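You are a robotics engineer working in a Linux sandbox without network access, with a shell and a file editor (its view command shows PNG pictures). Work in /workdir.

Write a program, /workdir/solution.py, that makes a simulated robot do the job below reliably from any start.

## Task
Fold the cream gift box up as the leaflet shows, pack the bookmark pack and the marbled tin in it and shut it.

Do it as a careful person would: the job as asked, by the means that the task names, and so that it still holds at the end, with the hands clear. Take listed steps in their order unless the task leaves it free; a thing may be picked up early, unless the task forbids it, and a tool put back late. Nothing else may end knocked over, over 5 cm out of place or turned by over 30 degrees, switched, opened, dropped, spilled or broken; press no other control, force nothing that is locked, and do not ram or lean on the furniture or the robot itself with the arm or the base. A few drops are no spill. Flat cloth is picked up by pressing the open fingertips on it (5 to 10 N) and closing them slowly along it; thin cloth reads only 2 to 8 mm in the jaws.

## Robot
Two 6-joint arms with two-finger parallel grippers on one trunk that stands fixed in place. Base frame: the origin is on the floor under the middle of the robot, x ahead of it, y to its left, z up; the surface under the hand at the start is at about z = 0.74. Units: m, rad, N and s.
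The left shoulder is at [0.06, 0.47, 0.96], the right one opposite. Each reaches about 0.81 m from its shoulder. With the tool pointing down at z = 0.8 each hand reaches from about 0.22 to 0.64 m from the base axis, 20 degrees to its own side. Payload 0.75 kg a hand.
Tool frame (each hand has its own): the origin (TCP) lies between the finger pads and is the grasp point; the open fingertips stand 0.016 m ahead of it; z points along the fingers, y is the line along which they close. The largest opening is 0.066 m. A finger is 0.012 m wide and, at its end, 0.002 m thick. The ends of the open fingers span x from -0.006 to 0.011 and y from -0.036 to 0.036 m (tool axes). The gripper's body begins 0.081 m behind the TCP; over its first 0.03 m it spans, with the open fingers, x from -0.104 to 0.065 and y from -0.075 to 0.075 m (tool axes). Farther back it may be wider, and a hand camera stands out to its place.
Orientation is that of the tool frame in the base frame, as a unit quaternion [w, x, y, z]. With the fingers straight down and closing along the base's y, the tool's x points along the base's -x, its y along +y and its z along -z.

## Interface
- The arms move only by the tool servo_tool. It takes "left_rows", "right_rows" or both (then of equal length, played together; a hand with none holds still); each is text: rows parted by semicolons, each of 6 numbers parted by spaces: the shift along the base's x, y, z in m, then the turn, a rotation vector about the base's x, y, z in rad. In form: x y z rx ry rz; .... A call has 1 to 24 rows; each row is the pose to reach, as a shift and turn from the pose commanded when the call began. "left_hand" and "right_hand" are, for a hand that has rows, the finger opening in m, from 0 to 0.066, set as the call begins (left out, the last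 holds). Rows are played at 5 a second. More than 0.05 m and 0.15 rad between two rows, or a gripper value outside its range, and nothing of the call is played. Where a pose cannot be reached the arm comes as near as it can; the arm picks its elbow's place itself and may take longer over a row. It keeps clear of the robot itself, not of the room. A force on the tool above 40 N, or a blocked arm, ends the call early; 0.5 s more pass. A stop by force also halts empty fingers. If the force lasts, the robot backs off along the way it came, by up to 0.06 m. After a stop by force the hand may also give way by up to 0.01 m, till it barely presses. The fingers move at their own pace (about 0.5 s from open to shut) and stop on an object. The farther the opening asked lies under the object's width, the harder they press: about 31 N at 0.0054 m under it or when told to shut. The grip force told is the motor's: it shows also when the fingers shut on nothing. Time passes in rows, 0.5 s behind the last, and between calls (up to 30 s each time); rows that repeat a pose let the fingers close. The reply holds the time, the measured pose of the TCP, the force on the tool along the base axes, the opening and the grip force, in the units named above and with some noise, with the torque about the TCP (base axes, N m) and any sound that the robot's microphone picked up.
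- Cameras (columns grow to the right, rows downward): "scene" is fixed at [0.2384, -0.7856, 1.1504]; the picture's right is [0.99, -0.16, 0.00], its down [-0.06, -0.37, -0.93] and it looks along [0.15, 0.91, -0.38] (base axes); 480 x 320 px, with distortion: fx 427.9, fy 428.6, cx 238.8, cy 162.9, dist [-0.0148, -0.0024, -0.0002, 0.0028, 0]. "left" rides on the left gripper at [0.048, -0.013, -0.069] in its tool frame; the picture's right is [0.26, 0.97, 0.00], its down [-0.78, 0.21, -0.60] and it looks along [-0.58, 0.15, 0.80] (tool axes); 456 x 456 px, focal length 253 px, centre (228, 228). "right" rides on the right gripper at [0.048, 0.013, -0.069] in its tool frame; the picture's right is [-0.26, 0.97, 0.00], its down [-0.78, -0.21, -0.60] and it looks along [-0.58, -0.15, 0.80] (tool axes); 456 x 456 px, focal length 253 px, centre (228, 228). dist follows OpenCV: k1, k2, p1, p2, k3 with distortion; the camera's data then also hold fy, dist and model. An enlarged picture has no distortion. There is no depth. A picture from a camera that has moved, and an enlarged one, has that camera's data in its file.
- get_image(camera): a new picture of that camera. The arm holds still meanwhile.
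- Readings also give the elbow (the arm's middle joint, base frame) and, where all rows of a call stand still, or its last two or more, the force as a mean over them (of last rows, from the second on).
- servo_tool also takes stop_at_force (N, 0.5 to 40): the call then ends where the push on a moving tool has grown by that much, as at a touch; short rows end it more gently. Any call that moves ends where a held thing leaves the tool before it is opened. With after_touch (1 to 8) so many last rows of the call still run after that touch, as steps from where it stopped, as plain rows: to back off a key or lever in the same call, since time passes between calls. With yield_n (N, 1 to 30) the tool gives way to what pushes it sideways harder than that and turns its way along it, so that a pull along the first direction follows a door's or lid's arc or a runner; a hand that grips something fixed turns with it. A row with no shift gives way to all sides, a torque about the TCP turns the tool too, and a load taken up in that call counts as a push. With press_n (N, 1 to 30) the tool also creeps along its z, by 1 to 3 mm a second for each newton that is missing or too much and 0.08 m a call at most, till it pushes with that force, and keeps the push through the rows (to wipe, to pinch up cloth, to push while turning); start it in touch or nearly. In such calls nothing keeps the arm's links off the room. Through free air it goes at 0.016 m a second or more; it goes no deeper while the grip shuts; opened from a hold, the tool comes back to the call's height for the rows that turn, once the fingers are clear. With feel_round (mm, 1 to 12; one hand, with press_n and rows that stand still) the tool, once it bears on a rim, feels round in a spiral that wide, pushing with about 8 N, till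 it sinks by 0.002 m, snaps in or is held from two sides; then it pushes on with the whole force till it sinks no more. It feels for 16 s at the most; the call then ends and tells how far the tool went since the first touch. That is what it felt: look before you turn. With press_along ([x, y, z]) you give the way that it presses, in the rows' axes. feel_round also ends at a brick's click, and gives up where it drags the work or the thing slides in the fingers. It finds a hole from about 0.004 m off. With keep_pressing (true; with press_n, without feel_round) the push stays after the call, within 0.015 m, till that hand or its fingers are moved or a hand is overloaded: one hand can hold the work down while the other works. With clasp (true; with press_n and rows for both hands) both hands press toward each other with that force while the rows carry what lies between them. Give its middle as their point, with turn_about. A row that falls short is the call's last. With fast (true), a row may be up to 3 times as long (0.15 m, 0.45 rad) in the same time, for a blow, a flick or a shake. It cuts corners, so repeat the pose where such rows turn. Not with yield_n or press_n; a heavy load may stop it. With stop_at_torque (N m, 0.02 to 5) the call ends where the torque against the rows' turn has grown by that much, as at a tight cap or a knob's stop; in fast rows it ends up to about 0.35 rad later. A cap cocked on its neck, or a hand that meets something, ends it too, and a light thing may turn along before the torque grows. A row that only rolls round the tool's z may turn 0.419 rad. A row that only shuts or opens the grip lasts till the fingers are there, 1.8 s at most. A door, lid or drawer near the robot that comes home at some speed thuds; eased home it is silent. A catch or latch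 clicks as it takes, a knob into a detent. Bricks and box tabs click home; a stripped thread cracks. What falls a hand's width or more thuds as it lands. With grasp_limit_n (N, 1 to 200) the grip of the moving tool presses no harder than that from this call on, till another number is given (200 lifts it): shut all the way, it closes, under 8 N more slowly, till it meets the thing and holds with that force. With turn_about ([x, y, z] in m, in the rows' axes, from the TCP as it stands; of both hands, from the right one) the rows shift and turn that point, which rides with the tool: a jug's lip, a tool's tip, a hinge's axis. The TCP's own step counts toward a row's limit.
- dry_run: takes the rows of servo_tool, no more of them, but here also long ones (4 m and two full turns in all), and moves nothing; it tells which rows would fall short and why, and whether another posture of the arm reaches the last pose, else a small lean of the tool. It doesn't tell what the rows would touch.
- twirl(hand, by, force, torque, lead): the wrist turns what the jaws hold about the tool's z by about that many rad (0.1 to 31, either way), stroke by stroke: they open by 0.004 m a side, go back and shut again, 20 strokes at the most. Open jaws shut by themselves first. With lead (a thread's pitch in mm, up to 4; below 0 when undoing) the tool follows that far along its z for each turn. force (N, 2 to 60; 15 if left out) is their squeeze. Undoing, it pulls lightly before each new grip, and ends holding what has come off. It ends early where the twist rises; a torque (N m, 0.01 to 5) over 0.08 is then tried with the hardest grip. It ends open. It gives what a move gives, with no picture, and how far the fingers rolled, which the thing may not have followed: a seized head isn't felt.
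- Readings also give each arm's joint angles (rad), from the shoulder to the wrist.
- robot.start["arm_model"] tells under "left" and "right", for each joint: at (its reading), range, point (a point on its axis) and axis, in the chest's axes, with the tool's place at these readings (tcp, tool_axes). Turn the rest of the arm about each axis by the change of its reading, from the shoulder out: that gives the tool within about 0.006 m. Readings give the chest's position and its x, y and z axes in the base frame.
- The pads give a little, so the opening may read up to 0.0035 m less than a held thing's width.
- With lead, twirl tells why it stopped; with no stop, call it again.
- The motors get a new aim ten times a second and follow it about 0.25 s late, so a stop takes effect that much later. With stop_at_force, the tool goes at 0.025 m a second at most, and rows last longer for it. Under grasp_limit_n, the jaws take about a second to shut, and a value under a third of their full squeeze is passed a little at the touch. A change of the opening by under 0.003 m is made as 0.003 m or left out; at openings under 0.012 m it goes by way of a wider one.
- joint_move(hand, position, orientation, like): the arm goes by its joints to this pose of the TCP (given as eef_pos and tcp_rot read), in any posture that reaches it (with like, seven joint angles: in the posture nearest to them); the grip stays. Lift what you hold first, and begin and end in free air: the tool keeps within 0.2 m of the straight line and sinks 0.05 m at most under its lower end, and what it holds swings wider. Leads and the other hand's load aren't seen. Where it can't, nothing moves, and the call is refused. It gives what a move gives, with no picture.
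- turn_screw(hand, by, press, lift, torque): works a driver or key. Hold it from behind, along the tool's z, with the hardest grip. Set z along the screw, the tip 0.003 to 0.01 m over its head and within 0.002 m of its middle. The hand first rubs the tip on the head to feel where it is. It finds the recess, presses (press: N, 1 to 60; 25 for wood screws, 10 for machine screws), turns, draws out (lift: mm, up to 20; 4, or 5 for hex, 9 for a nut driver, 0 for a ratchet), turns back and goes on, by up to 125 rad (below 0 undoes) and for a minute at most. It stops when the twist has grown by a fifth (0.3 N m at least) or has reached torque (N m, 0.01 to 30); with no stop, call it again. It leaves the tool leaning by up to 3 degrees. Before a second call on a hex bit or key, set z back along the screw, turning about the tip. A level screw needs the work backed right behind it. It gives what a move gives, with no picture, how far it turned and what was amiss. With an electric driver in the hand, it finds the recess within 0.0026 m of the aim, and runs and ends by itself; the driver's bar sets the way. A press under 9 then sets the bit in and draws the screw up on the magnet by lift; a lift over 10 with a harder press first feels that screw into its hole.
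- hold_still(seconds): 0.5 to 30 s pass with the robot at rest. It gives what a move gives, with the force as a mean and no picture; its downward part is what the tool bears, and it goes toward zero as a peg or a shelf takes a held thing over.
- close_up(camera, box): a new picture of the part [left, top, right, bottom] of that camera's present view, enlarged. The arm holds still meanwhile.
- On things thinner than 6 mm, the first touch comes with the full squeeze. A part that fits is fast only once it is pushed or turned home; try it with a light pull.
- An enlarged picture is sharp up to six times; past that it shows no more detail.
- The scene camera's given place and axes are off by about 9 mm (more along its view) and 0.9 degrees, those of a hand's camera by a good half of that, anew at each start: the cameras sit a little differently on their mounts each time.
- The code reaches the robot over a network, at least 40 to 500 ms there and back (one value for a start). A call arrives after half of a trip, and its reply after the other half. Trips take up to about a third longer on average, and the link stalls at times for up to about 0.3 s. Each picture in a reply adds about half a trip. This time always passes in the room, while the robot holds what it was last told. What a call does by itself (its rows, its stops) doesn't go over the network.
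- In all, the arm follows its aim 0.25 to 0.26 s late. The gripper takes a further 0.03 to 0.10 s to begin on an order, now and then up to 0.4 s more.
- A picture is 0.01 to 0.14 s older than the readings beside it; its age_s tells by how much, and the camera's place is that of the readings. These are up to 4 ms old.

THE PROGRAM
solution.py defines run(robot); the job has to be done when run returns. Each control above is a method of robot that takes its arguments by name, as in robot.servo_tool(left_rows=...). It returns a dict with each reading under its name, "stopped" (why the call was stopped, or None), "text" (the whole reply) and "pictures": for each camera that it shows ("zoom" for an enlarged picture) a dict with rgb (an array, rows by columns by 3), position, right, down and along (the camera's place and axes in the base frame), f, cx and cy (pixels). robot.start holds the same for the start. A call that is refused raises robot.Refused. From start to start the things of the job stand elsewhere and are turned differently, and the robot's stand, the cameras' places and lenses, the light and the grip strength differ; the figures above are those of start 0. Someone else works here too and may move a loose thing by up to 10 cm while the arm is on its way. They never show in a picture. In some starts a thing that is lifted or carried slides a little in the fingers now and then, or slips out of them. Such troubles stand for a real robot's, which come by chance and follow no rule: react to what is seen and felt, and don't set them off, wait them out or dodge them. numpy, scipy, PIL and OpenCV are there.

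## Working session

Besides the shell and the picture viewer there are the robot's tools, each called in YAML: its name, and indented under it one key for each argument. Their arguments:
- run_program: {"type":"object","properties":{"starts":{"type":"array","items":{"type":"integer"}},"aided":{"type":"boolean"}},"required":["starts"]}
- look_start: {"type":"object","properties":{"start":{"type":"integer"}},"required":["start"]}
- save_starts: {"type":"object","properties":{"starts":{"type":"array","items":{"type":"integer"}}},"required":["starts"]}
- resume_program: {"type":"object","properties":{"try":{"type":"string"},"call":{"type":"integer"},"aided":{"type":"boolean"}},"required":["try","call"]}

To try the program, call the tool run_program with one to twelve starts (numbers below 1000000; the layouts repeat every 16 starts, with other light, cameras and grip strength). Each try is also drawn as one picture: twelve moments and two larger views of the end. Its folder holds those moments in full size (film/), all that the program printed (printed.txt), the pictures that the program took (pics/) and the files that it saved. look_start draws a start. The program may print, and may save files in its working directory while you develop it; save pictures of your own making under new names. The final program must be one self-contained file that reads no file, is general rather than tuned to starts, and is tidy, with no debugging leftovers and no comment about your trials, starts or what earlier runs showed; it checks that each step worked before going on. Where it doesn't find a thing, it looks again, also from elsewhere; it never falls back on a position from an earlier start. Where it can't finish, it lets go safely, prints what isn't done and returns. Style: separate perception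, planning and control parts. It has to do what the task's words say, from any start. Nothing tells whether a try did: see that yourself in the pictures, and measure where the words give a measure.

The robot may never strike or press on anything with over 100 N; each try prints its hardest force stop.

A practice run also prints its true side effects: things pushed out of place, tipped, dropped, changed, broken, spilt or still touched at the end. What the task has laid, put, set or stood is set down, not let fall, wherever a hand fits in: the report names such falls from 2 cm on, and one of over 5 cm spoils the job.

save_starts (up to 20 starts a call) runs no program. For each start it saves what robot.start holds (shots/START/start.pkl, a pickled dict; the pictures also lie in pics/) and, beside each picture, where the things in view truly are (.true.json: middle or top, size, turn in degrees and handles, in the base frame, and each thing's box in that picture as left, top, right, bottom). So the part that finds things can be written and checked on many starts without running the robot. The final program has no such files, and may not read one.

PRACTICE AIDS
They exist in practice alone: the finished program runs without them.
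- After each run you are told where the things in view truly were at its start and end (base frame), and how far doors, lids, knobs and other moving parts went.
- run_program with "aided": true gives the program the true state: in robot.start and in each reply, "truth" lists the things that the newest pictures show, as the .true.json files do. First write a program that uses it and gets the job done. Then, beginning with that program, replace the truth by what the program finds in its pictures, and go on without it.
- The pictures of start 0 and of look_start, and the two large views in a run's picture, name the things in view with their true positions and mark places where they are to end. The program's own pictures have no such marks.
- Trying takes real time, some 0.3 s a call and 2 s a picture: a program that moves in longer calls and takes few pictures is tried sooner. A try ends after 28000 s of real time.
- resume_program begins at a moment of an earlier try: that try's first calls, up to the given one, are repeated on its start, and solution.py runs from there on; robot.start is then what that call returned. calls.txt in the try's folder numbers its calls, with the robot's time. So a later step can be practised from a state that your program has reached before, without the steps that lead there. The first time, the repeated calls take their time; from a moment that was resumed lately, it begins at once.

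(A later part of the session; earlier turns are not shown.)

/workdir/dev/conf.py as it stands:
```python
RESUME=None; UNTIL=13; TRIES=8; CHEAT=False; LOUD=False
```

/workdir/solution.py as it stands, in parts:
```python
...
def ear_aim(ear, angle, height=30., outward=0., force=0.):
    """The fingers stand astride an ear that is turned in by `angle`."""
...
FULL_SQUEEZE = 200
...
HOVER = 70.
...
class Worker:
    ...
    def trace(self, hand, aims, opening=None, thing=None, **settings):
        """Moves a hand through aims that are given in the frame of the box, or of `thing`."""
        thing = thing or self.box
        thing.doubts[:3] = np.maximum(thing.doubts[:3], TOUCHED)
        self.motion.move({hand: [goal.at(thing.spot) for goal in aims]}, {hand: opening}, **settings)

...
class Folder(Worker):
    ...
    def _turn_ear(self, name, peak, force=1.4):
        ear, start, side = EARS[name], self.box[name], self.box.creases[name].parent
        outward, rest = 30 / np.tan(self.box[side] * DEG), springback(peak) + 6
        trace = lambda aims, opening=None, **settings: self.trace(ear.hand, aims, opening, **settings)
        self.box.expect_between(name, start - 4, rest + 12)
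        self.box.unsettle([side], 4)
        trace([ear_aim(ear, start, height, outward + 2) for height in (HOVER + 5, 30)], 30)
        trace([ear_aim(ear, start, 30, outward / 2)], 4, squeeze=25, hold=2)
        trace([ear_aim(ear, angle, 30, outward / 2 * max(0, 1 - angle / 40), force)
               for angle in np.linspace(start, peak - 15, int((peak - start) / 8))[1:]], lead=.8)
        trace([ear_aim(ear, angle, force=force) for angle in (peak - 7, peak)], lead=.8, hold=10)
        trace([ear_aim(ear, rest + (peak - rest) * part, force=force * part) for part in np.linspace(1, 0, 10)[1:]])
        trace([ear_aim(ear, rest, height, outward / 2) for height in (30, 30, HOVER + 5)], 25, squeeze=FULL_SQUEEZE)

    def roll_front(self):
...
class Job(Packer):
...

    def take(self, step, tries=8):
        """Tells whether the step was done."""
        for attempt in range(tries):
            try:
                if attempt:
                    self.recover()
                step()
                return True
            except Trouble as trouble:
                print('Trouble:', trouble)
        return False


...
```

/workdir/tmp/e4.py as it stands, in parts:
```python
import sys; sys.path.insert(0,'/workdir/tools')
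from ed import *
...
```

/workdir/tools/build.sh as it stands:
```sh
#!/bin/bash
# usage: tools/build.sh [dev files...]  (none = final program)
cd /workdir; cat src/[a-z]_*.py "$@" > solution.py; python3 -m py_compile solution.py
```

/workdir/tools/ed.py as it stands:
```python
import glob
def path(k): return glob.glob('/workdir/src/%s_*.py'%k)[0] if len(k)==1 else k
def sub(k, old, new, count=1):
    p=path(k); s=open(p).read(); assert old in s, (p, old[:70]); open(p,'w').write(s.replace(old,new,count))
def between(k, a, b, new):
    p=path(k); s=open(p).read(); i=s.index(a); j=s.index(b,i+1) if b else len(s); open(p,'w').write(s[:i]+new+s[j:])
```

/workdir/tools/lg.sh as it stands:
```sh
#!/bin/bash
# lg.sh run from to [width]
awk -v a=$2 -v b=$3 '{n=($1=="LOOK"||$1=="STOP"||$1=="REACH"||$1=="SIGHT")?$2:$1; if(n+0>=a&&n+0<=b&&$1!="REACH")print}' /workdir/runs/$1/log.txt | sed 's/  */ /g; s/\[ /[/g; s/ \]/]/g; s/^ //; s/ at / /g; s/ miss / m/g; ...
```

```bash
cd /workdir; tools/lg.sh 099_start149 254 330 175 | grep -v SIGHT | sed 's/ g[0-9]* |/|/; s/ ok=1//; s/ tries=1//; s/ cpu[0-9.]*//; s/ bias \[[^]]*\]//; s/ nbe=[0-9\/~]*//; s/ fbe=[0-9\/~]*//' | awk '$3!="L" || 1' | cut -c1-150
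```

```text
254 t430 L n6 [-69. 251.8 220.5] m[4. 2.3 -1.5] w65.9 F[8. -3. 1.]| ri=8 ns=83 fs=82 ffe=-4
255 t431 L n3 [-70.3 253. 198.] m[2.7 3.5 -2.] w65.9 F[1. -1. 4.]| ri=8 ns=83 fs=82 ffe=-4
256 t434 R n8 [-93.5 -106.6 94.9] m[-1.1 -1.4 -2.1] w40.0 F[-3. -9. 1.]| ri=8 ns=83 fs=82 ffe=-4
257 t435 R n3 [-92.7 -105.9 74.8] m[-0.3 -0.7 -0.2] w40.0 F[1. 3. 4.]| ri=8 ns=83 fs=82 ffe=-4
LOOK 258 r box q=0.61 n=43 spot [381.1 14.5 -5.2] d[-0.5 -0.7 -0.3] err [2.6 -1. -0.5] ri=8/8~2 ns=84/83~1 fs=83/82~2 ffe=-3
259 t439 L n12 [-3.5 103.7 41.6] m[-3.5 -2.3 2.6] w59.9 F[-4. 2. 4.]| ri=8 ns=83 fs=82
260 t440 L n3 [-3.5 104.6 15.9] m[-3.5 -1.4 -1.1] w59.9 F[-7. 4. 5.]| ri=8 ns=83
261 t442 L n4 [-1.2 104.6 6.8] m[-1.2 -1.4 1.8] w59.9 F[-3. 3. 18.]| ri=8 ns=83
262 t443 R n3 [-96.6 -108.3 31.] m[0.9 -3.1 1.] w29.9 F[1. 2. 3.]| ri=8 ns=83
263 t445 R n3 [-95.1 -106.2 32.] m[-1.2 -1.1 2.] w10.1 F[-4. -10. 1.]| ri=8 ns=83
264 t449 R n18 [-65.4 -30.9 32.5] m[-2. 1.1 2.5] w4.3 F[-5. -13. 2.]| ri=8 ns=82 nfe=135
265 t452 R n12 [-73.3 -24. 30.5] m[-0.8 1.8 0.5] w5.0 F[-3. -6. 2.]| ri=8 ns=82 nfe=150
266 t455 R n9 [-50.6 -68.7 31.4] m[-0.9 -1.8 1.4] w5.0 F[6. 13. -4.]| ri=8 ns=78 nfe=82
267 t456 R n4 [-49.8 -65.9 77.5] m[1.5 0.9 2.5] w25.0 F[1. 2. -6.]| ri=8 ns=78 nfe=82
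268 t458 R n4 [-62. -91.5 99.4] m[-0.7 0.9 2.4] w40.0 F[7. 12. -2.]| ri=8 ns=78 nfe=82
269 t459 R n3 [-61.9 -92.3 77.3] m[-0.6 0.1 2.3] w40.0 F[1. 2. 4.]| ri=8 ns=78 nfe=82
LOOK 270 r box q=0.78 n=69 spot [379.6 16.1 -4.5] d[-1.5 1.6 0.6] err [0.8 0.6 0.2] ri=7/8~2 ns=83/78~3 nfe=82/82~1
271 t464 R n11 [94. -106.3 100.1] m[0.2 -1.2 3.1] w40.0 F[-9. -8. 0.]| ri=8 ns=78 fs=82 ffe=-4
272 t466 R n3 [93.7 -106.1 77.1] m[-0.1 -0.9 2.1] w40.0 F[2. 1. 3.]| ri=8 fs=82 ffe=-4
LOOK 273 r box q=0.76 n=143 spot [381. 14.6 -4.7] d[1.4 -1.5 -0.2] err [2.2 -0.9 -0.] ri=7/8~2 ns=83/78~3 fs=83/82~1 ffe=-3
274 t468 R n3 [98.8 -104.4 29.6] m[-0.5 0.8 -0.4] w30.1 F[2. 3. 3.]| ri=8 ns=78 fs=82 ffe=-4
275 t469 R n3 [96.1 -104.1 27.3] m[0.6 1.1 -2.7] w5.9 F[11. 10. -5.]| ri=8 ns=78 fs=82 ffe=-3
276 t474 R n19 [61.9 -30.1 32.2] m[-1.4 1.9 2.2] w5.0 F[-12. -14. 3.]| ri=8 ns=78 fs=79 ffe=132
277 t477 R n13 [69.2 -22.9 29.] m[-3.2 2.8 -1.] w4.9 F[13. 18. -5.]| ri=8 ns=78 fs=82 ffe=147
278 t480 R n10 [50.6 -61.5 30.7] m[1. 5.4 0.7] w4.0 F[-3. -4. 0.]| ri=8 ns=78 fs=83 ffe=91
STOP 278 row 10 (right hand): the held thing left the tool; 
279 t481 L n2 [-0.2 103.8 6.8] m[-1.1 -2.1 1.8] w59.9 F[-4. 1. 18.] g0 R n2 [50.7 -68.3 24.9] m[1.1 -1.4 -5.1] w4.1 F[11. 15. -5.]| ri=8 ns=78 fs=84 f
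280 t483 R n4 [51.7 -65.2 71.1] m[0.2 1.7 -3.9] w25.0 F[-0. 0. -6.]| ri=8 ns=78 fs=84 ffe=81
281 t484 R n4 [61.9 -90.9 93.4] m[0.1 2. -3.6] w40.1 F[7. 10. -3.]| ri=8 ns=78 fs=84 ffe=81
282 t486 R n3 [62. -93.2 72.3] m[0.1 -0.3 -2.7] w40.1 F[1. 1. 3.]| ri=8 ns=78 fs=84 ffe=81
LOOK 283 r box q=0.56 n=67 spot [379.5 14. -4.2] d[-1.5 -0.6 0.5] err [1. -1.5 0.5] ri=7/8~2 ns=83/78~3 fs=86/84~1 ffe=81/81~
284 t489 L n3 [1.9 106.6 70.9] m[-1.4 0. -1.7] w59.9 F[3. -1. -6.]| ri=8 ns=78 fs=84 ffe=81
285 t492 L n10 [-66.3 251.7 222.1] m[1.9 -0. 0.1] w65.9 F[8. -4. -0.]| ri=8 ns=78 fs=84 ffe=81
286 t493 L n3 [-66.5 252.9 198.9] m[1.7 1.2 -1.1] w65.9 F[1. -1. 4.]| ri=8 ns=78 fs=84 ffe=81
287 t496 R n9 [1.9 -80.9 230.] m[0.9 2.8 -1.6] w66.1 F[-0. 0. -5.]| ri=8 ns=78 fs=84 ffe=81
288 t497 R n3 [0.9 -81.8 208.4] m[-0.1 1.8 -1.2] w66.1 F[1. 2. 5.]| ri=8 ns=78 fs=84 ffe=81
LOOK 289 r box q=0.75 n=187 spot [379.5 15.6 -4.5] d[0.1 1.7 -0.3] err [1.4 -0.8 0.2] ri=8/8~4 ns=82/78~1 nfe=84/82~1 fs=
290 t512 R n8 [-1.7 -149.4 102.2] m[-1.7 0.6 0.2] w66.1 F[9. 7. -4.]| ri=8 ns=78 nfe=82 fs=84 ffe=81
291 t513 R n3 [-1.9 -150.4 78.6] m[-1.9 -0.4 -1.4] w66.1 F[1. 1. 5.]| ri=8 ns=78 nfe=82 fs=84 ffe=81
LOOK 292 r box q=0.74 n=96 spot [379.7 15.7 -4.7] d[0.2 0.1 -0.2] err [1.5 -0.8 0.] ri=7/8~3 ns=81/78~2 nfe=84/82~1 fs=85/
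293 t517 R n6 [0. -187.5 58.7] m[0. -1.5 -0.3] w0.0 F[2. 1. 3.]| ri=8 ns=78 nfe=82 fs=84 ffe=81
294 t518 R n3 [-0.6 -187.8 36.1] m[-0.6 -1.8 -0.9] w0.0 F[-6. -3. 4.]| ri=8 ns=78 nfe=82 fs=84 ffe=81
295 t521 L n11 [-2.8 5.5 42.] m[-2.8 0.5 3.] w29.9 F[1. -1. 4.]| ri=8 ns=78 nfe=82 fs=84 ffe=81
296 t522 L n3 [-3. 6.9 17.3] m[-3. 1.9 0.3] w29.9 F[-5. 4. 4.]| ri=8 ns=78 nfe=82 fs=84 ffe=81
297 t524 L n4 [-2.3 4.5 6.6] m[-2.3 -0.5 1.6] w29.7 F[-8. 8. 22.]| ri=8 ns=78 nfe=82 fs=84 ffe=81
298 t526 R n9 [-2.4 -154.2 31.5] m[-2.4 -2.7 0.5] w0.0 F[-3. -8. -4.]| fr=6 ri=24 in=10 ns=78 nfe=82 fs=84 ffe=81
299 t528 R n6 [-0.9 -120.5 68.4] m[-0.9 -3.1 -0.7] w0.0 F[-1. -5. -5.]| fr=32 ri=33 in=12 ns=78 nfe=82 fs=84 ffe=81
300 t529 R n1 [-0.9 -111.2 72.4] m[-0.9 0.9 0.9] w13.0 F[-8. -11. 6.]| fr=42 ri=35 in=12 ns=78 nfe=82 fs=84 ffe=81
301 t531 R n1 [0.6 -103.6 71.9] m[0.6 1.7 -1.] w23.8 F[-6. -11. 5.]| fr=52 ri=33 in=10 ns=78 nfe=82 fs=83 ffe=82
302 t532 R n1 [2.2 -98.2 72.1] m[2.2 -0.8 -0.9] w33.7 F[-6. -9. 3.]| fr=62 ri=29 in=8 ns=78 nfe=82 fs=82 ffe=84
303 t533 R n3 [0. -70.8 71.] m[0. 0.2 0.5] w43.6 F[-5. -9. 4.]| fr=84 ri=27 in=7 ns=78 nfe=88 fs=81 ffe=88
304 t534 R n2 [-0.1 -57.9 67.4] m[-0.1 0.9 3.7] w43.7 F[-6. -9. 5.]| fr=91 ri=32 in=10 ns=78 nfe=96 fs=81 ffe=95
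305 t536 R n2 [0.3 -51.4 49.7] m[0.3 2. 0.9] w44.3 F[-4. -6. 8.]| fr=89 ri=24 in=60 ns=78 nfe=92 fs=81 ffe=91
306 t537 L n5 [0.7 100.3 65.8] m[0.7 0.3 -7.2] w29.9 F[9. -4. -7.]| fr=86 ri=28 in=66 ns=79 nfe=89 fs=81 ffe=89
307 t539 L n2 [-3.3 106.6 13.1] m[-3.3 0.6 -3.9] w59.9 F[-6. 2. 4.]| fr=86 ri=28 in=66 ns=79 nfe=89 fs=81 ffe=89
308 t540 L n4 [-0.8 105.7 6.5] m[-0.8 -0.3 1.5] w59.6 F[-7. 6. 26.]| fr=87 ri=29 in=65 ns=80 nfe=89 fs=81 ffe=89
309 t541 R n2 [-0.1 -54.5 39.6] m[-0.1 -1.7 -2.4] w43.7 F[-5. -9. 6.]| fr=87 ri=31 in=77 ns=81 nfe=89 fs=81 ffe=89
310 t543 R n3 [0.4 -51.6 37.1] m[0.4 0.8 1.5] w38.7 F[-5. -9. 8.]| fr=91 ri=30 in=86 ns=82 nfe=93 fs=82 ffe=93
311 t544 R n2 [0.9 -55. 33.9] m[0.9 1. 12.4] w28.6 F[-8. -14. 21.]| fr=91 ri=29 in=101 ns=84 nfe=92 fs=84 ffe=92
312 t547 R n7 [1.9 -58.5 28.1] m[1.9 4.7 8.9] w20.9 F[-7. -10. 28.]| fr=91 ri=34 in=114 ns=86 nfe=91 fs=86 ffe=91
313 t549 R n9 [2.4 -62.4 24.] m[2.4 0.7 6.2] w12.8 F[1. -1. 16.]| fr=90 ri=45 in=123 ba=-2 li=2 ns=87 nfe=90 fs=87 ffe=90
314 t552 R n8 [2.4 -64.4 21.9] m[2.4 -1.2 2.9] w7.9 F[-9. -14. 20.]| fr=91 ri=58 in=121 ns=88 nfe=90 fs=88 ffe=90
315 t554 R n7 [2.5 -64.7 20.9] m[2.5 -1.5 1.9] w8.1 F[-3. -6. 26.]| fr=90 ri=60 in=120 ns=88 nfe=90 fs=88 ffe=90
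316 t556 R n6 [4. -64.6 11.6] m[4. -1.4 -3.4] w8.8 F[-6. -13. 23.]| fr=90 ri=60 in=119 ns=88 nfe=90 fs=88 ffe=90
317 t557 R n5 [4. -64.7 11.] m[4. -1.5 -3.6] w8.6 F[10. 12. 3.]| fr=90 ri=60 in=120 ba=-4 li=3 ns=88 nfe=90 fs=88 ffe=90
318 t559 R n5 [3.8 -64.9 10.8] m[3.8 -1.6 -4.2] w8.1 F[-6. -11. 10.]| fr=90 ri=61 in=119 ns=88 nfe=90 fs=88 ffe=90
319 t561 R n7 [3.9 -65. 10.1] m[3.9 -1.7 -4.9] w8.1 F[3. 2. 17.]| fr=90 ri=61 in=119 ns=88 nfe=90 fs=88 ffe=90
320 t564 R n6 [4.2 -64.8 8.6] m[4.2 -1.5 -2.4] w8.6 F[-0. -3. 24.]| fr=90 ri=61 in=119 ns=88 nfe=90 fs=88 ffe=90
321 t566 R n5 [4.2 -64.8 8.3] m[4.2 -1.6 -2.2] w8.6 F[9. 13. 2.]| fr=90 ri=60 in=119 ba=-4 li=4 ns=88 nfe=90 fs=88 ffe=90
322 t567 R n5 [3.9 -65.3 8.] m[3.9 -2. -3.] w8.1 F[-6. -12. 12.]| fr=90 ri=61 in=118 ns=88 nfe=90 fs=88 ffe=90
323 t569 R n7 [3.9 -65.4 7.3] m[3.9 -2.2 -3.7] w8.1 F[-1. -2. 18.]| fr=90 ri=62 in=118 ns=88 nfe=90 fs=88 ffe=90
324 t571 R n6 [4.5 -65.3 4.] m[4.5 -2. -3.] w8.6 F[0. -3. 22.]| fr=90 ri=62 in=118 ns=88 nfe=90 fs=88 ffe=90
325 t572 R n2 [4.6 -65.2 3.6] m[4.6 -2. -0.4] w8.5 F[-7. -11. 15.]| fr=90 ri=62 in=118 ns=88 nfe=90 fs=88 ffe=90
326 t574 R n4 [4.3 -63.9 1.1] m[4.3 -0.7 -2.9] w22.7 F[-2. -3. 12.]| fr=90 ri=55 in=114 ns=88 nfe=90 fs=88 ffe=90
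327 t576 R n3 [-11.9 -59.1 62.5] m[-11.9 4.1 -11.4] w25.0 F[2. 11. -15.]| fr=89 ri=52 in=114 li=20 ns=88 nfe=90 fs=88 ffe=90
328 t577 L n3 [-3.5 103.5 67.6] m[-3.5 -2.5 -6.3] w59.9 F[-0. -1. -6.]| fr=89 ri=50 in=110 ba=3 li=8 ns=88 nfe=90 fs=88 ffe=90
329 t578 R n1 [-2.5 -65.8 73.9] m[-2.5 -2.5 -4.1] w24.1 F[-0. 0. -7.]| fr=89 ri=50 in=110 ba=2 li=8 ns=88 nfe=90 fs=88 ffe=90
330 t580 R n5 [-1.6 -64.4 120.2] m[-1.6 -1.2 -2.7] w38.5 F[1. -0. -5.]| fr=83 ri=39 in=91 ba=2 li=8 ns=88 nfe=89 fs=88 ffe=89
```

```bash
cd /workdir && tools/lg.sh 099_start159 52 100 200 | grep -v SIGHT | sed 's/ g[0-9]* |.*//; s/ g[0-9]* R/ R/; s/ ok=1//; s/ tries=1//; s/ cpu[0-9.]*//; s/ bias \[[^]]*\]//' | grep -E "^(5[2-7]|7[89]|8[0-2]|9[6-9]) |LOOK|STOP" | cut -c1-140; grep -n "def slide\|def _slide\|def drag\|def _drag" src/*.py; for n in 143 141 153 154 155 156 157 158 159 149; do grep -E "^ +[0-9]+ t.* R n(9|10|2) .*nfe=(7|8|9)[0-9] " runs/099_start$n/log.txt | grep -v "ffe=[0-9][0-9]\|fr=" | head -1 | sed 's/  */ /g; s/ g[0-9]* |//; s/ri=. //' | cut -c1-125; done
```

```text
52 t85 L n3 [-60. 209.6 74.6] m[-0. -0.4 1.6] w66.1 F[1. -0. 4.]
LOOK 53 l box q=0.80 n=84 spot [318.7 -32.7 -25.7] d[0.2 0.1 0.] err [0.6 3.3 0.2]
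54 t87 R n4 [56.7 -136. 100.3] m[-3.3 4. 4.4] w66.1 F[0. 1. 3.]
55 t88 R n3 [56.6 -136.4 76.9] m[-3.4 3.6 3.] w66.1 F[-1. 1. 4.]
56 t90 L n5 [-60.5 210. 3.3] m[-0.5 -0. 0.3] w15.8 F[1. 2. 13.] R n5 [62.8 -141.2 4.3] m[2.8 -1.2 0.4] w15.7 F[1. -2. 8.]
57 t91 L n13 [-81.2 241.6 5.2] m[74.4 -108.2 2.2] w15.7 F[-7. 2. 4.] R n13 [73.8 -94.2 4.4] m[-30.4 -180.6 0.4] w15.7 F[1. 10. -0.]
STOP 57 row 5 (right hand): 40 N (the readings are from after the stop); 
LOOK 70 l box q=0.62 n=87 spot [332.2 -1.3 -19.9] d[13.6 31.4 5.8] err [0.2 1.2 0.2]
LOOK 78 l box q=0.84 n=83 spot [332.1 0.2 -20.2] d[-0.1 1.5 -0.3] err [0.1 2.8 -0.1]
79 t120 R n4 [57.9 -141.2 94.2] m[-2.1 -1.2 -1.7] w65.7 F[1. 1. 4.]
80 t121 R n3 [58.9 -141.4 73.8] m[-1.1 -1.4 -0.1] w65.7 F[1. 2. 4.]
81 t123 L n5 [-61.3 210.8 3.3] m[-1.3 0.8 0.3] w16.4 F[-1. 1. 11.] R n5 [56.6 -142.9 4.3] m[-3.4 -2.9 0.4] w15.8 F[-1. 1. 12.]
82 t124 L n10 [-65.3 219.5 5.9] m[57.6 -108. 2.9] w16.4 F[-7. 2. 3.] R n10 [61.7 -128.9 4.4] m[-49. -169.4 0.5] w15.7 F[3. 10. -2.]
STOP 82 row 3 (right hand): 40 N (the readings are from after the stop); 
LOOK 95 l box q=0.85 n=83 spot [334.4 9.7 -18.6] d[2.2 9.4 1.6] err [-0.2 2.7 -0.]
96 t143 R n4 [58.9 -142.7 96.4] m[-1.1 -2.7 0.4] w65.9 F[0. 1. 4.]
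97 t144 R n3 [60.6 -141.1 75.4] m[0.6 -1.1 1.5] w65.9 F[0. 2. 5.]
98 t146 L n5 [-59.9 211.9 3.5] m[0.1 1.9 0.5] w15.8 F[-3. 2. 17.] R n5 [59.2 -140.9 4.1] m[-0.8 -0.9 0.2] w16.6 F[-1. -3. 11.]
99 t147 L n10 [-73.5 246.1 5.3] m[39.3 -75. 2.3] w15.8 F[-6. 2. 3.] R n10 [77.1 -87. 4.5] m[-35.6 -114.8 0.5] w16.4 F[3. 10. 0.]
STOP 99 row 6 (right hand): 40 N (the readings are from after the stop); 
src/d_planning.py:44:def dragging(hold, spots, force, friction=.5):
src/d_planning.py:342:def drag_holds(hands, points, opening, leans):
src/g_skills.py:97:    def slide(self, thing, next_stroke, has_arrived):
 263 t407 R n9 at [-50.7 -66.4 27. ] miss [-1. 0.5 -3. ] w3.4 F[ 7. 12. -4.] ns=84 nfe=84 nbe=90 fbe=87
 350 t666 R n9 at [-50. -65.8 28.2] miss [-0.4 1.1 -1.8] w3.9 F[ 7. 11. -6.] ns=82 nfe=85 nbe=91 fbe=89
 254 t422 R n9 at [-49.6 -67.2 27.4] miss [ 0.1 -0.3 -2.6] w3.2 F[ 6. 12. -4.] ns=90 nfe=88 nbe=90 fbe=88
 353 t551 R n9 at [-49. -68. 30.6] miss [ 0.6 -1.1 0.6] w3.6 F[ 9. 11. -6.] ns=84 nfe=84 nbe=90 fbe=89
 257 t396 R n9 at [-48.6 -68. 28.6] miss [ 1.1 -1.1 -1.4] w3.9 F[ 7. 12. -5.] ns=82 nfe=83 nbe=90 fbe=87
 290 t541 R n9 at [-48.3 -66.8 30.5] miss [1.3 0. 0.5] w3.2 F[ 6. 12. -6.] ns=86 nfe=87 nbe=91 fbe=88
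 277 t447 R n9 at [-48.4 -66.5 28.2] miss [ 1.3 0.4 -1.8] w4.6 F[ 7. 11. -4.] in=2 ns=82 nfe=87 nbe=90 fbe=88
 333 t496 R n9 at [-52.7 -67.3 25.3] miss [-3. -0.4 -4.7] w3.4 F[ 6. 12. -6.] ns=84 nfe=83 nbe=90 fbe=88
 266 t455 R n9 at [-50.6 -68.7 31.4] miss [-0.9 -1.8 1.4] w5.0 F[ 6. 13. -4.] ns=78 nfe=82 nbe=90 fbe=88
```

```bash
cd /workdir && python3 - <<'E'
import sys; sys.path.insert(0,'/workdir/tools')
from ed import *
sub('h','''        trace([ear_aim(ear, rest + (peak - rest) * part, force=force * part) for part in np.linspace(1, 0, 10)[1:]])
        trace([ear_aim(ear, rest, height, outward / 2) for height in (30, 30, HOVER + 5)], 25, squeeze=FULL_SQUEEZE)
''','''        # Sinking on the way back keeps the ear's tip down, and with it the side upright.
        trace([ear_aim(ear, rest + (peak - rest) * part, 24 + 6 * part, force=force * part)
               for part in np.linspace(1, 0, 10)[1:]])
        trace([ear_aim(ear, rest, height, outward / 2) for height in (24, 24, HOVER + 5)], 25, squeeze=FULL_SQUEEZE)
''')
sub('i','def take(self, step, tries=8):','def take(self, step, tries=12):')
E
echo "RESUME=None; UNTIL=7; TRIES=12; CHEAT=False; LOUD=False" > dev/conf.py && tools/build.sh dev/h1.py
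```

```text
(no output)
```

run_program:
  starts: [149,141,156,158,143]
  aided: true

```text
start 149: the program ran to its end; ended at 516 s after 298 calls; force stops 0; side effects: none; picture: runs/100_start149/film.png
truly, at the start (base frame, m): cream gift box middle [0.522, 0.221, 0.741], turned -16.0 degrees; bookmark pack middle [0.48, -0.01, 0.749], turned -91.0 degrees; cream gift box inside top [0.523, 0.223, 0.743], turned -16.0 degrees; marbled tin middle [0.35, 0.049, 0.75], turned -18.0 degrees; cream gift box left back ear middle [0.436, 0.339, 0.741], turned to 0.0 degrees (shut 90.0, open 0.0); cream gift box left side middle [0.411, 0.252, 0.741], turned to 0.0 degrees (shut 90.0, open 0.0); cream gift box inner wall middle [0.484, 0.083, 0.741], turned to -0.0 degrees (shut 90.0, open 0.0); cream gift box left lid wing middle [0.469, 0.421, 0.741], turned to 0.0 degrees (shut 90.0, open 0.0); cream gift box left front ear middle [0.387, 0.163, 0.741], turned to -0.0 degrees (shut 90.0, open 0.0); cream gift box wall top middle [0.491, 0.109, 0.741], turned to -0.0 degrees (shut 90.0, open 0.0); cream gift box back wall middle [0.547, 0.308, 0.741], turned to -0.0 degrees (shut 90.0, open 0.0); cream gift box front wall middle [0.498, 0.134, 0.741], turned to -0.0 degrees (shut 90.0, open 0.0); cream gift box lid middle [0.569, 0.39, 0.741], turned to -0.0 degrees (shut 90.0, open 0.0); cream gift box right front ear middle [0.608, 0.102, 0.741], turned to -0.0 degrees (shut 90.0, open 0.0); cream gift box lid flap middle [0.591, 0.468, 0.741], turned to 0.0 degrees (shut 90.0, open 0.0); cream gift box right back ear middle [0.657, 0.277, 0.741], turned to 0.0 degrees (shut 90.0, open 0.0)
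truly, at the end (base frame, m): cream gift box middle [0.379, 0.014, 0.742], turned -5.0 degrees; bookmark pack middle [0.406, -0.29, 0.749], turned -91.0 degrees; cream gift box inside top [0.379, 0.015, 0.743], turned -5.0 degrees; cream gift box right front ear middle [0.437, -0.058, 0.767], turned to 83.1 degrees (shut 90.0, open 0.0); cream gift box front wall middle [0.371, -0.076, 0.742], turned to 0.9 degrees (shut 90.0, open 0.0); cream gift box wall top middle [0.368, -0.103, 0.743], turned to 7.6 degrees (shut 90.0, open 0.0); cream gift box inner wall middle [0.366, -0.129, 0.746], turned to -0.6 degrees (shut 90.0, open 0.0); cream gift box right side middle [0.472, 0.005, 0.765], turned to 85.7 degrees (shut 90.0, open 0.0); cream gift box right back ear middle [0.451, 0.072, 0.767], turned to 87.4 degrees (shut 90.0, open 0.0); cream gift box back wall middle [0.387, 0.104, 0.742], turned to -0.2 degrees (shut 90.0, open 0.0); cream gift box lid flap middle [0.401, 0.269, 0.742], turned to 0.2 degrees (shut 90.0, open 0.0); cream gift box lid middle [0.394, 0.188, 0.742], turned to 0.2 degrees (shut 90.0, open 0.0); cream gift box right lid wing middle [0.499, 0.182, 0.742], turned to 0.3 degrees (shut 90.0, open 0.0); leaflet middle [0.813, -0.016, 0.873], turned -136.0 degrees
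truly, parts that move: cream gift box left back ear turns from 90 (shut) to 0 (open) degrees: 0 at the start, -12.4 to 160.7 on the way, 90.1 at the end; cream gift box left side turns from 90 (shut) to 0 (open) degrees: 0 at the start, 0 to 140.4 on the way, 78.7 at the end; cream gift box inner wall turns from 90 (shut) to 0 (open) degrees: -0 at the start, -1.4 to 14.8 on the way, -0.6 at the end; cream gift box left lid wing turns from 90 (shut) to 0 (open) degrees: 0 at the start, 0 to 0.3 on the way, 0.3 at the end; cream gift box left front ear turns from 90 (shut) to 0 (open) degrees: -0 at the start, -12.4 to 150.9 on the way, 84.1 at the end; cream gift box wall top turns from 90 (shut) to 0 (open) degrees: -0 at the start, -0 to 27.4 on the way, 7.6 at the end; cream gift box back wall turns from 90 (shut) to 0 (open) degrees: -0 at the start, -0.3 to 0.2 on the way, -0.2 at the end; cream gift box front wall turns from 90 (shut) to 0 (open) degrees: -0 at the start, -0.3 to 1 on the way, 0.9 at the end
0 things @0-47 t75 [526.2 217.1 -15.9] 
1 room @47-68 t116 [526.2 217.1 -15.9] 
2 ready @68-105 t182 [404.9 154.5  -1.2] 
3 up @105-202 t335 [412.8 156.4  -1.1] ns=82 fs=85 ffe=-5 fbe=-6
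4 wall @202-214 t353 [410.4 159.9  -1.3] ri=7 ns=82 fs=85 ffe=-5 fbe=-6
5 in @214-260 t441 [383.6  15.8  -4.6] ri=8 ns=82 nbe=90 fs=85 ffe=-5 fbe=88
6 in @260-298 t516 [383.1  13.1  -5.1] ri=8 ns=79 nfe=84 nbe=90 fs=86 ffe=83 fbe=87

start 141: the program ran to its end; ended at 621 s after 321 calls; force stops 0; side effects: none; picture: runs/100_start141/film.png
truly, at the start (base frame, m): cream gift box middle [0.53, 0.281, 0.741], turned -38.0 degrees; bookmark pack middle [0.529, -0.024, 0.749], turned 117.0 degrees; cream gift box inside top [0.531, 0.282, 0.743], turned -38.0 degrees; marbled tin middle [0.366, 0.04, 0.75], turned -156.0 degrees; cream gift box left front ear middle [0.382, 0.279, 0.741], turned to -0.0 degrees (shut 90.0, open 0.0); cream gift box left side middle [0.439, 0.352, 0.741], turned to 0.0 degrees (shut 90.0, open 0.0); cream gift box front wall middle [0.474, 0.21, 0.741], turned to -0.0 degrees (shut 90.0, open 0.0); cream gift box wall top middle [0.457, 0.188, 0.741], turned to -0.0 degrees (shut 90.0, open 0.0); cream gift box inner wall middle [0.441, 0.168, 0.741], turned to 0.0 degrees (shut 90.0, open 0.0); cream gift box left back ear middle [0.494, 0.422, 0.741], turned to 0.0 degrees (shut 90.0, open 0.0); cream gift box back wall middle [0.585, 0.352, 0.741], turned to -0.0 degrees (shut 90.0, open 0.0); cream gift box left lid wing middle [0.557, 0.485, 0.741], turned to 0.0 degrees (shut 90.0, open 0.0); cream gift box right front ear middle [0.563, 0.137, 0.741], turned to -0.0 degrees (shut 90.0, open 0.0); cream gift box right side middle [0.62, 0.21, 0.741], turned to 0.0 degrees (shut 90.0, open 0.0); cream gift box lid middle [0.638, 0.419, 0.741], turned to -0.0 degrees (shut 90.0, open 0.0); cream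 gift box right back ear middle [0.675, 0.28, 0.741], turned to 0.0 degrees (shut 90.0, open 0.0)
truly, at the end (base frame, m): cream gift box middle [0.394, 0.002, 0.742], turned 0.0 degrees; bookmark pack middle [0.407, -0.289, 0.749], turned 91.0 degrees; cream gift box inside top [0.394, 0.004, 0.743], turned 0.0 degrees; marbled tin middle [0.514, -0.347, 0.75], turned -156.0 degrees; cream gift box right front ear middle [0.458, -0.064, 0.767], turned to 84.8 degrees (shut 90.0, open 0.0); cream gift box front wall middle [0.394, -0.088, 0.742], turned to -0.0 degrees (shut 90.0, open 0.0); cream gift box wall top middle [0.394, -0.115, 0.742], turned to 8.2 degrees (shut 90.0, open 0.0); cream gift box inner wall middle [0.394, -0.141, 0.745], turned to -0.8 degrees (shut 90.0, open 0.0); cream gift box right side middle [0.487, 0.002, 0.765], turned to 85.8 degrees (shut 90.0, open 0.0); cream gift box left front ear middle [0.329, -0.064, 0.767], turned to 83.4 degrees (shut 90.0, open 0.0); cream gift box right back ear middle [0.461, 0.066, 0.767], turned to 88.8 degrees (shut 90.0, open 0.0); cream gift box left side middle [0.3, 0.002, 0.765], turned to 85.1 degrees (shut 90.0, open 0.0); cream gift box left back ear middle [0.327, 0.065, 0.767], turned to 91.2 degrees (shut 90.0, open 0.0); cream gift box back wall middle [0.394, 0.092, 0.742], turned to -0.1 degrees (shut 90.0, open 0.0); cream gift box lid flap middle [0.394, 0.258, 0.742], turned to 0.1 degrees (shut 90.0, open 0.0); cream gift box lid middle [0.394, 0.177, 0.742], turned to 0.1 degrees (shut 90.0, open 0.0)
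truly, parts that move: cream gift box left front ear turns from 90 (shut) to 0 (open) degrees: -0 at the start, -20.9 to 153.6 on the way, 83.4 at the end; cream gift box left side turns from 90 (shut) to 0 (open) degrees: 0 at the start, -0.1 to 143.5 on the way, 85.1 at the end; cream gift box front wall turns from 90 (shut) to 0 (open) degrees: -0 at the start, -0.2 to 0.5 on the way, -0 at the end; cream gift box wall top turns from 90 (shut) to 0 (open) degrees: -0 at the start, -0.2 to 27.3 on the way, 8.2 at the end; cream gift box inner wall turns from 90 (shut) to 0 (open) degrees: 0 at the start, -1 to 13.8 on the way, -0.8 at the end; cream gift box left back ear turns from 90 (shut) to 0 (open) degrees: 0 at the start, -20.9 to 161.8 on the way, 91.2 at the end; cream gift box back wall turns from 90 (shut) to 0 (open) degrees: -0 at the start, -0.4 to 0.2 on the way, -0.1 at the end; cream gift box left lid wing turns from 90 (shut) to 0 (open) degrees: 0 at the start, 0 to 0.3 on the way, 0.3 at the end
0 things @0-47 t90 [524.8 279.1 -38.1] 
1 room @47-69 t139 [524.8 279.1 -38.1] 
2 ready @69-131 t258 [398.2 132.3   0.8] 
3 up @131-229 t432 [387.  131.8   1.2] ns=84 nfe=-9 nbe=-9 fs=85 ffe=-4 fbe=-4
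4 wall @229-241 t453 [384.8 137.4   0.2] ri=8 ns=84 nfe=-9 nbe=-9 fs=85 ffe=-4 fbe=-4
5 in @241-279 t534 [383.9 141.7  -0.1] ri=8 ns=85 nbe=92 fs=86 ffe=-4 fbe=89
6 in @279-321 t621 [392.    0.7   0.4] ri=8 ns=85 nfe=83 nbe=91 fs=86 ffe=85 fbe=89

start 156: the program ran to its end; ended at 430 s after 271 calls; force stops 0; side effects: none; picture: runs/100_start156/film.png
truly, at the start (base frame, m): cream gift box middle [0.387, 0.029, 0.741], turned 2.0 degrees; bookmark pack middle [0.295, -0.261, 0.749], turned -161.0 degrees; cream gift box inside top [0.387, 0.031, 0.743], turned 2.0 degrees; marbled tin middle [0.39, -0.251, 0.75], turned 44.0 degrees; cream gift box inner wall middle [0.391, -0.115, 0.741], turned to 0.0 degrees (shut 90.0, open 0.0); cream gift box wall top middle [0.39, -0.088, 0.741], turned to -0.0 degrees (shut 90.0, open 0.0); cream gift box front wall middle [0.389, -0.061, 0.741], turned to -0.0 degrees (shut 90.0, open 0.0); cream gift box left front ear middle [0.274, -0.067, 0.741], turned to -0.0 degrees (shut 90.0, open 0.0); cream gift box left side middle [0.272, 0.026, 0.741], turned to 0.0 degrees (shut 90.0, open 0.0); cream gift box left back ear middle [0.269, 0.115, 0.741], turned to 0.0 degrees (shut 90.0, open 0.0); cream gift box right front ear middle [0.504, -0.06, 0.741], turned to -0.0 degrees (shut 90.0, open 0.0); cream gift box back wall middle [0.384, 0.119, 0.741], turned to -0.0 degrees (shut 90.0, open 0.0); cream gift box left lid wing middle [0.277, 0.204, 0.741], turned to 0.0 degrees (shut 90.0, open 0.0); cream gift box lid middle [0.382, 0.204, 0.741], turned to -0.0 degrees (shut 90.0, open 0.0); cream gift box right side middle [0.502, 0.032, 0.741], turned to 0.0 degrees (shut 90.0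, open 0.0); cream gift box right back ear middle [0.499, 0.122, 0.741], turned to 0.0 degrees (shut 90.0, open 0.0)
truly, at the end (base frame, m): cream gift box middle [0.388, -0.002, 0.742], turned 0.0 degrees; bookmark pack middle [0.295, -0.261, 0.749], turned -161.0 degrees; cream gift box inside top [0.388, 0.0, 0.743], turned 0.0 degrees; marbled tin middle [0.39, -0.251, 0.75], turned 44.0 degrees; cream gift box right front ear middle [0.452, -0.068, 0.766], turned to 83.3 degrees (shut 90.0, open 0.0); cream gift box front wall middle [0.388, -0.092, 0.742], turned to 0.9 degrees (shut 90.0, open 0.0); cream gift box wall top middle [0.388, -0.119, 0.743], turned to 7.9 degrees (shut 90.0, open 0.0); cream gift box inner wall middle [0.389, -0.145, 0.746], turned to -1.0 degrees (shut 90.0, open 0.0); cream gift box right side middle [0.48, -0.001, 0.765], turned to 87.3 degrees (shut 90.0, open 0.0); cream gift box left front ear middle [0.321, -0.068, 0.769], turned to 83.5 degrees (shut 90.0, open 0.0); cream gift box right back ear middle [0.454, 0.063, 0.766], turned to 88.4 degrees (shut 90.0, open 0.0); cream gift box left side middle [0.292, -0.002, 0.765], turned to 80.6 degrees (shut 90.0, open 0.0); cream gift box back wall middle [0.387, 0.089, 0.742], turned to -0.1 degrees (shut 90.0, open 0.0); cream gift box lid flap middle [0.387, 0.254, 0.742], turned to 0.0 degrees (shut 90.0, open 0.0); cream gift box left back ear middle [0.318, 0.062, 0.769], turned to 89.4 degrees (shut 90.0, open 0.0); cream gift box left lid wing middle [0.282, 0.176, 0.742], turned to 0.4 degrees (shut 90.0, open 0.0)
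truly, parts that move: cream gift box inner wall turns from 90 (shut) to 0 (open) degrees: 0 at the start, -1.4 to 14.8 on the way, -1 at the end; cream gift box wall top turns from 90 (shut) to 0 (open) degrees: -0 at the start, -0.1 to 28.2 on the way, 7.9 at the end; cream gift box front wall turns from 90 (shut) to 0 (open) degrees: -0 at the start, -3.9 to 1 on the way, 0.9 at the end; cream gift box left front ear turns from 90 (shut) to 0 (open) degrees: -0 at the start, -24.3 to 151.3 on the way, 83.5 at the end; cream gift box left side turns from 90 (shut) to 0 (open) degrees: 0 at the start, 0 to 144.8 on the way, 80.6 at the end; cream gift box left back ear turns from 90 (shut) to 0 (open) degrees: 0 at the start, -24.2 to 161.1 on the way, 89.4 at the end; cream gift box right front ear turns from 90 (shut) to 0 (open) degrees: -0 at the start, -36.2 to 150.3 on the way, 83.3 at the end; cream gift box back wall turns from 90 (shut) to 0 (open) degrees: -0 at the start, -0.8 to 0.5 on the way, -0.1 at the end
0 things @0-48 t73 [385.9  30.8   2.1] 
1 room @48-48 t73 [385.9  30.8   2.1] 
2 ready @48-85 t142 [391.6 115.6   2.8] 
3 up @85-177 t272 [388.9 121.3   2.9] ns=84 nfe=-9 nbe=-9 fs=87 ffe=-17 fbe=-17
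4 wall @177-198 t299 [389.9 140.4   2.3] ri=8 ns=84 nfe=-9 nbe=-9 fs=86 ffe=-17 fbe=-17
5 in @198-230 t360 [389.4 141.7   2.3] ri=8 ns=85 nbe=90 fs=87 ffe=-17 fbe=89
6 in @230-271 t430 [388.3  -1.    1.4] ri=8 ns=81 nfe=84 nbe=89 fs=87 ffe=83 fbe=88

start 158: the program ran to its end; ended at 471 s after 285 calls; force stops 0; side effects: none; picture: runs/100_start158/film.png
truly, at the start (base frame, m): cream gift box middle [0.401, 0.061, 0.741], turned 3.0 degrees; bookmark pack middle [0.429, -0.28, 0.749], turned 19.0 degrees; cream gift box inside top [0.401, 0.063, 0.743], turned 3.0 degrees; marbled tin middle [0.334, -0.26, 0.75], turned -5.0 degrees; cream gift box left side middle [0.286, 0.054, 0.741], turned to 0.0 degrees (shut 90.0, open 0.0); cream gift box left back ear middle [0.281, 0.144, 0.741], turned to 0.0 degrees (shut 90.0, open 0.0); cream gift box back wall middle [0.396, 0.151, 0.741], turned to -0.0 degrees (shut 90.0, open 0.0); cream gift box left front ear middle [0.292, -0.038, 0.741], turned to -0.0 degrees (shut 90.0, open 0.0); cream gift box front wall middle [0.406, -0.029, 0.741], turned to -0.0 degrees (shut 90.0, open 0.0); cream gift box wall top middle [0.408, -0.056, 0.741], turned to -0.0 degrees (shut 90.0, open 0.0); cream gift box left lid wing middle [0.287, 0.233, 0.741], turned to 0.0 degrees (shut 90.0, open 0.0); cream gift box inner wall middle [0.41, -0.082, 0.741], turned to 0.0 degrees (shut 90.0, open 0.0); cream gift box lid middle [0.391, 0.236, 0.741], turned to -0.0 degrees (shut 90.0, open 0.0); cream gift box right side middle [0.516, 0.068, 0.741], turned to 0.0 degrees (shut 90.0, open 0.0); cream gift box right back ear middle [0.511, 0.157, 0.741], turned to 0.0 degrees (shut 90.0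, open 0.0); cream gift box right front ear middle [0.521, -0.025, 0.741], turned to -0.0 degrees (shut 90.0, open 0.0)
truly, at the end (base frame, m): cream gift box middle [0.374, -0.001, 0.742], turned -2.0 degrees; bookmark pack middle [0.429, -0.28, 0.749], turned 19.0 degrees; cream gift box inside top [0.374, 0.0, 0.743], turned -2.0 degrees; marbled tin middle [0.334, -0.26, 0.75], turned -5.0 degrees; cream gift box right front ear middle [0.437, -0.07, 0.769], turned to 83.2 degrees (shut 90.0, open 0.0); cream gift box front wall middle [0.37, -0.092, 0.742], turned to 0.8 degrees (shut 90.0, open 0.0); cream gift box wall top middle [0.369, -0.118, 0.743], turned to 7.4 degrees (shut 90.0, open 0.0); cream gift box inner wall middle [0.369, -0.145, 0.746], turned to -0.7 degrees (shut 90.0, open 0.0); cream gift box right side middle [0.468, -0.005, 0.765], turned to 82.4 degrees (shut 90.0, open 0.0); cream gift box left front ear middle [0.307, -0.065, 0.768], turned to 83.8 degrees (shut 90.0, open 0.0); cream gift box right back ear middle [0.445, 0.06, 0.768], turned to 87.4 degrees (shut 90.0, open 0.0); cream gift box left side middle [0.28, 0.002, 0.765], turned to 84.5 degrees (shut 90.0, open 0.0); cream gift box left back ear middle [0.309, 0.065, 0.767], turned to 89.0 degrees (shut 90.0, open 0.0); cream gift box back wall middle [0.377, 0.089, 0.742], turned to -0.1 degrees (shut 90.0, open 0.0); cream gift box lid flap middle [0.383, 0.254, 0.742], turned to 0.0 degrees (shut 90.0, open 0.0); cream gift box left lid wing middle [0.276, 0.181, 0.742], turned to 0.3 degrees (shut 90.0, open 0.0)
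truly, parts that move: cream gift box left side turns from 90 (shut) to 0 (open) degrees: 0 at the start, 0 to 147.3 on the way, 84.5 at the end; cream gift box left back ear turns from 90 (shut) to 0 (open) degrees: 0 at the start, -30.4 to 160.5 on the way, 89 at the end; cream gift box back wall turns from 90 (shut) to 0 (open) degrees: -0 at the start, -0.3 to 0.2 on the way, -0.1 at the end; cream gift box left front ear turns from 90 (shut) to 0 (open) degrees: -0 at the start, -30.5 to 152 on the way, 83.8 at the end; cream gift box front wall turns from 90 (shut) to 0 (open) degrees: -0 at the start, -0.2 to 1 on the way, 0.8 at the end; cream gift box wall top turns from 90 (shut) to 0 (open) degrees: -0 at the start, -0 to 26.4 on the way, 7.4 at the end; cream gift box left lid wing turns from 90 (shut) to 0 (open) degrees: 0 at the start, 0 to 0.3 on the way, 0.3 at the end; cream gift box inner wall turns from 90 (shut) to 0 (open) degrees: 0 at the start, -1.3 to 14.5 on the way, -0.7 at the end
0 things @0-47 t75 [407.4  59.1   2.9] 
1 room @47-47 t75 [407.4  59.1   2.9] 
2 ready @47-81 t142 [395.7 123.7   3. ] 
3 up @81-173 t279 [388.4 128.3   2.5] ns=85 nfe=-14 nbe=-14 fs=82
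4 wall @173-212 t333 [383.6 145.2   2.1] ri=7 ns=85 nfe=-14 nbe=-14 fs=82
5 in @212-244 t397 [386.1 145.8   2.1] ri=7 ns=86 nbe=89 fs=81 fbe=88
6 in @244-285 t471 [379.8  -4.5  -1.6] ri=7 ns=84 nfe=84 nbe=89 fs=82 ffe=83 fbe=87

start 143: the program ran to its end; ended at 457 s after 290 calls; force stops 0; side effects: none; picture: runs/100_start143/film.png
truly, at the start (base frame, m): cream gift box middle [0.318, -0.036, 0.741], turned -26.0 degrees; bookmark pack middle [0.537, -0.243, 0.749], turned -124.0 degrees; cream gift box inside top [0.319, -0.034, 0.743], turned -26.0 degrees; marbled tin middle [0.398, -0.278, 0.75], turned -24.0 degrees; cream gift box back wall middle [0.357, 0.046, 0.741], turned to -0.0 degrees (shut 90.0, open 0.0); cream gift box lid middle [0.394, 0.122, 0.741], turned to -0.0 degrees (shut 90.0, open 0.0); cream gift box left back ear middle [0.254, 0.095, 0.741], turned to 0.0 degrees (shut 90.0, open 0.0); cream gift box right back ear middle [0.461, -0.005, 0.741], turned to 0.0 degrees (shut 90.0, open 0.0); cream gift box left lid wing middle [0.301, 0.17, 0.741], turned to 0.0 degrees (shut 90.0, open 0.0); cream gift box left side middle [0.214, 0.014, 0.741], turned to 0.0 degrees (shut 90.0, open 0.0); cream gift box right lid wing middle [0.49, 0.08, 0.741], turned to 0.0 degrees (shut 90.0, open 0.0); cream gift box right side middle [0.422, -0.085, 0.741], turned to 0.0 degrees (shut 90.0, open 0.0); cream gift box lid flap middle [0.429, 0.195, 0.741], turned to 0.0 degrees (shut 90.0, open 0.0); cream gift box front wall middle [0.279, -0.117, 0.741], turned to -0.0 degrees (shut 90.0, open 0.0); cream gift box wall top middle [0.267, -0.141, 0.741], turned to -0.0 degrees (shut 90.0, open 0.0); cream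 gift box right front ear middle [0.382, -0.169, 0.741], turned to -0.0 degrees (shut 90.0, open 0.0)
truly, at the end (base frame, m): cream gift box middle [0.382, -0.01, 0.742], turned -1.0 degrees; bookmark pack middle [0.537, -0.243, 0.749], turned -124.0 degrees; cream gift box inside top [0.382, -0.009, 0.743], turned -1.0 degrees; marbled tin middle [0.398, -0.278, 0.75], turned -24.0 degrees; cream gift box right front ear middle [0.446, -0.078, 0.768], turned to 82.9 degrees (shut 90.0, open 0.0); cream gift box front wall middle [0.381, -0.101, 0.741], turned to 0.0 degrees (shut 90.0, open 0.0); cream gift box wall top middle [0.38, -0.128, 0.742], turned to 7.6 degrees (shut 90.0, open 0.0); cream gift box inner wall middle [0.38, -0.154, 0.745], turned to -1.0 degrees (shut 90.0, open 0.0); cream gift box right side middle [0.476, -0.012, 0.765], turned to 84.1 degrees (shut 90.0, open 0.0); cream gift box left front ear middle [0.317, -0.076, 0.767], turned to 83.7 degrees (shut 90.0, open 0.0); cream gift box right back ear middle [0.45, 0.053, 0.768], turned to 87.4 degrees (shut 90.0, open 0.0); cream gift box left side middle [0.288, -0.009, 0.765], turned to 86.0 degrees (shut 90.0, open 0.0); cream gift box left back ear middle [0.316, 0.053, 0.767], turned to 90.3 degrees (shut 90.0, open 0.0); cream gift box back wall middle [0.383, 0.08, 0.742], turned to -0.1 degrees (shut 90.0, open 0.0); cream gift box lid flap middle [0.385, 0.245, 0.742], turned to 0.2 degrees (shut 90.0, open 0.0); cream gift box left lid wing middle [0.279, 0.169, 0.742], turned to 0.3 degrees (shut 90.0, open 0.0)
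truly, parts that move: cream gift box back wall turns from 90 (shut) to 0 (open) degrees: -0 at the start, -0.4 to 0.3 on the way, -0.1 at the end; cream gift box lid turns from 90 (shut) to 0 (open) degrees: -0 at the start, -0.2 to 0.7 on the way, 0.2 at the end; cream gift box left back ear turns from 90 (shut) to 0 (open) degrees: 0 at the start, -27.9 to 162 on the way, 90.3 at the end; cream gift box right back ear turns from 90 (shut) to 0 (open) degrees: 0 at the start, -16.1 to 156.1 on the way, 87.4 at the end; cream gift box left lid wing turns from 90 (shut) to 0 (open) degrees: 0 at the start, 0 to 0.3 on the way, 0.3 at the end; cream gift box left side turns from 90 (shut) to 0 (open) degrees: 0 at the start, 0 to 146.4 on the way, 86 at the end; cream gift box right lid wing turns from 90 (shut) to 0 (open) degrees: 0 at the start, 0 to 0.3 on the way, 0.3 at the end; cream gift box right side turns from 90 (shut) to 0 (open) degrees: 0 at the start, 0 to 141.8 on the way, 84.1 at the end
0 things @0-48 t73 [318.6 -32.7 -25.7] 
1 room @48-48 t73 [318.6 -32.7 -25.7] 
2 ready @48-85 t139 [393.3 127.2  -1. ] 
3 up @85-190 t289 [390.8 129.6   0.4] ns=85 nfe=-12 nbe=-12 fs=84 ffe=-4 fbe=-4
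4 wall @190-202 t306 [388.8 131.8   0. ] ri=8 ns=85 nfe=-12 nbe=-12 fs=84 ffe=-4 fbe=-4
5 in @202-235 t370 [387.1 133.8  -0. ] ri=8 ns=86 nbe=91 fs=84 ffe=-4 fbe=88
6 in @235-290 t457 [382.8  -8.4  -0.2] ri=8 ns=86 nbe=90 fs=84 ffe=83 fbe=87
```

```bash
cd /workdir && cp tmp/solution_098.py solution.py
```

```text
(no output)
```

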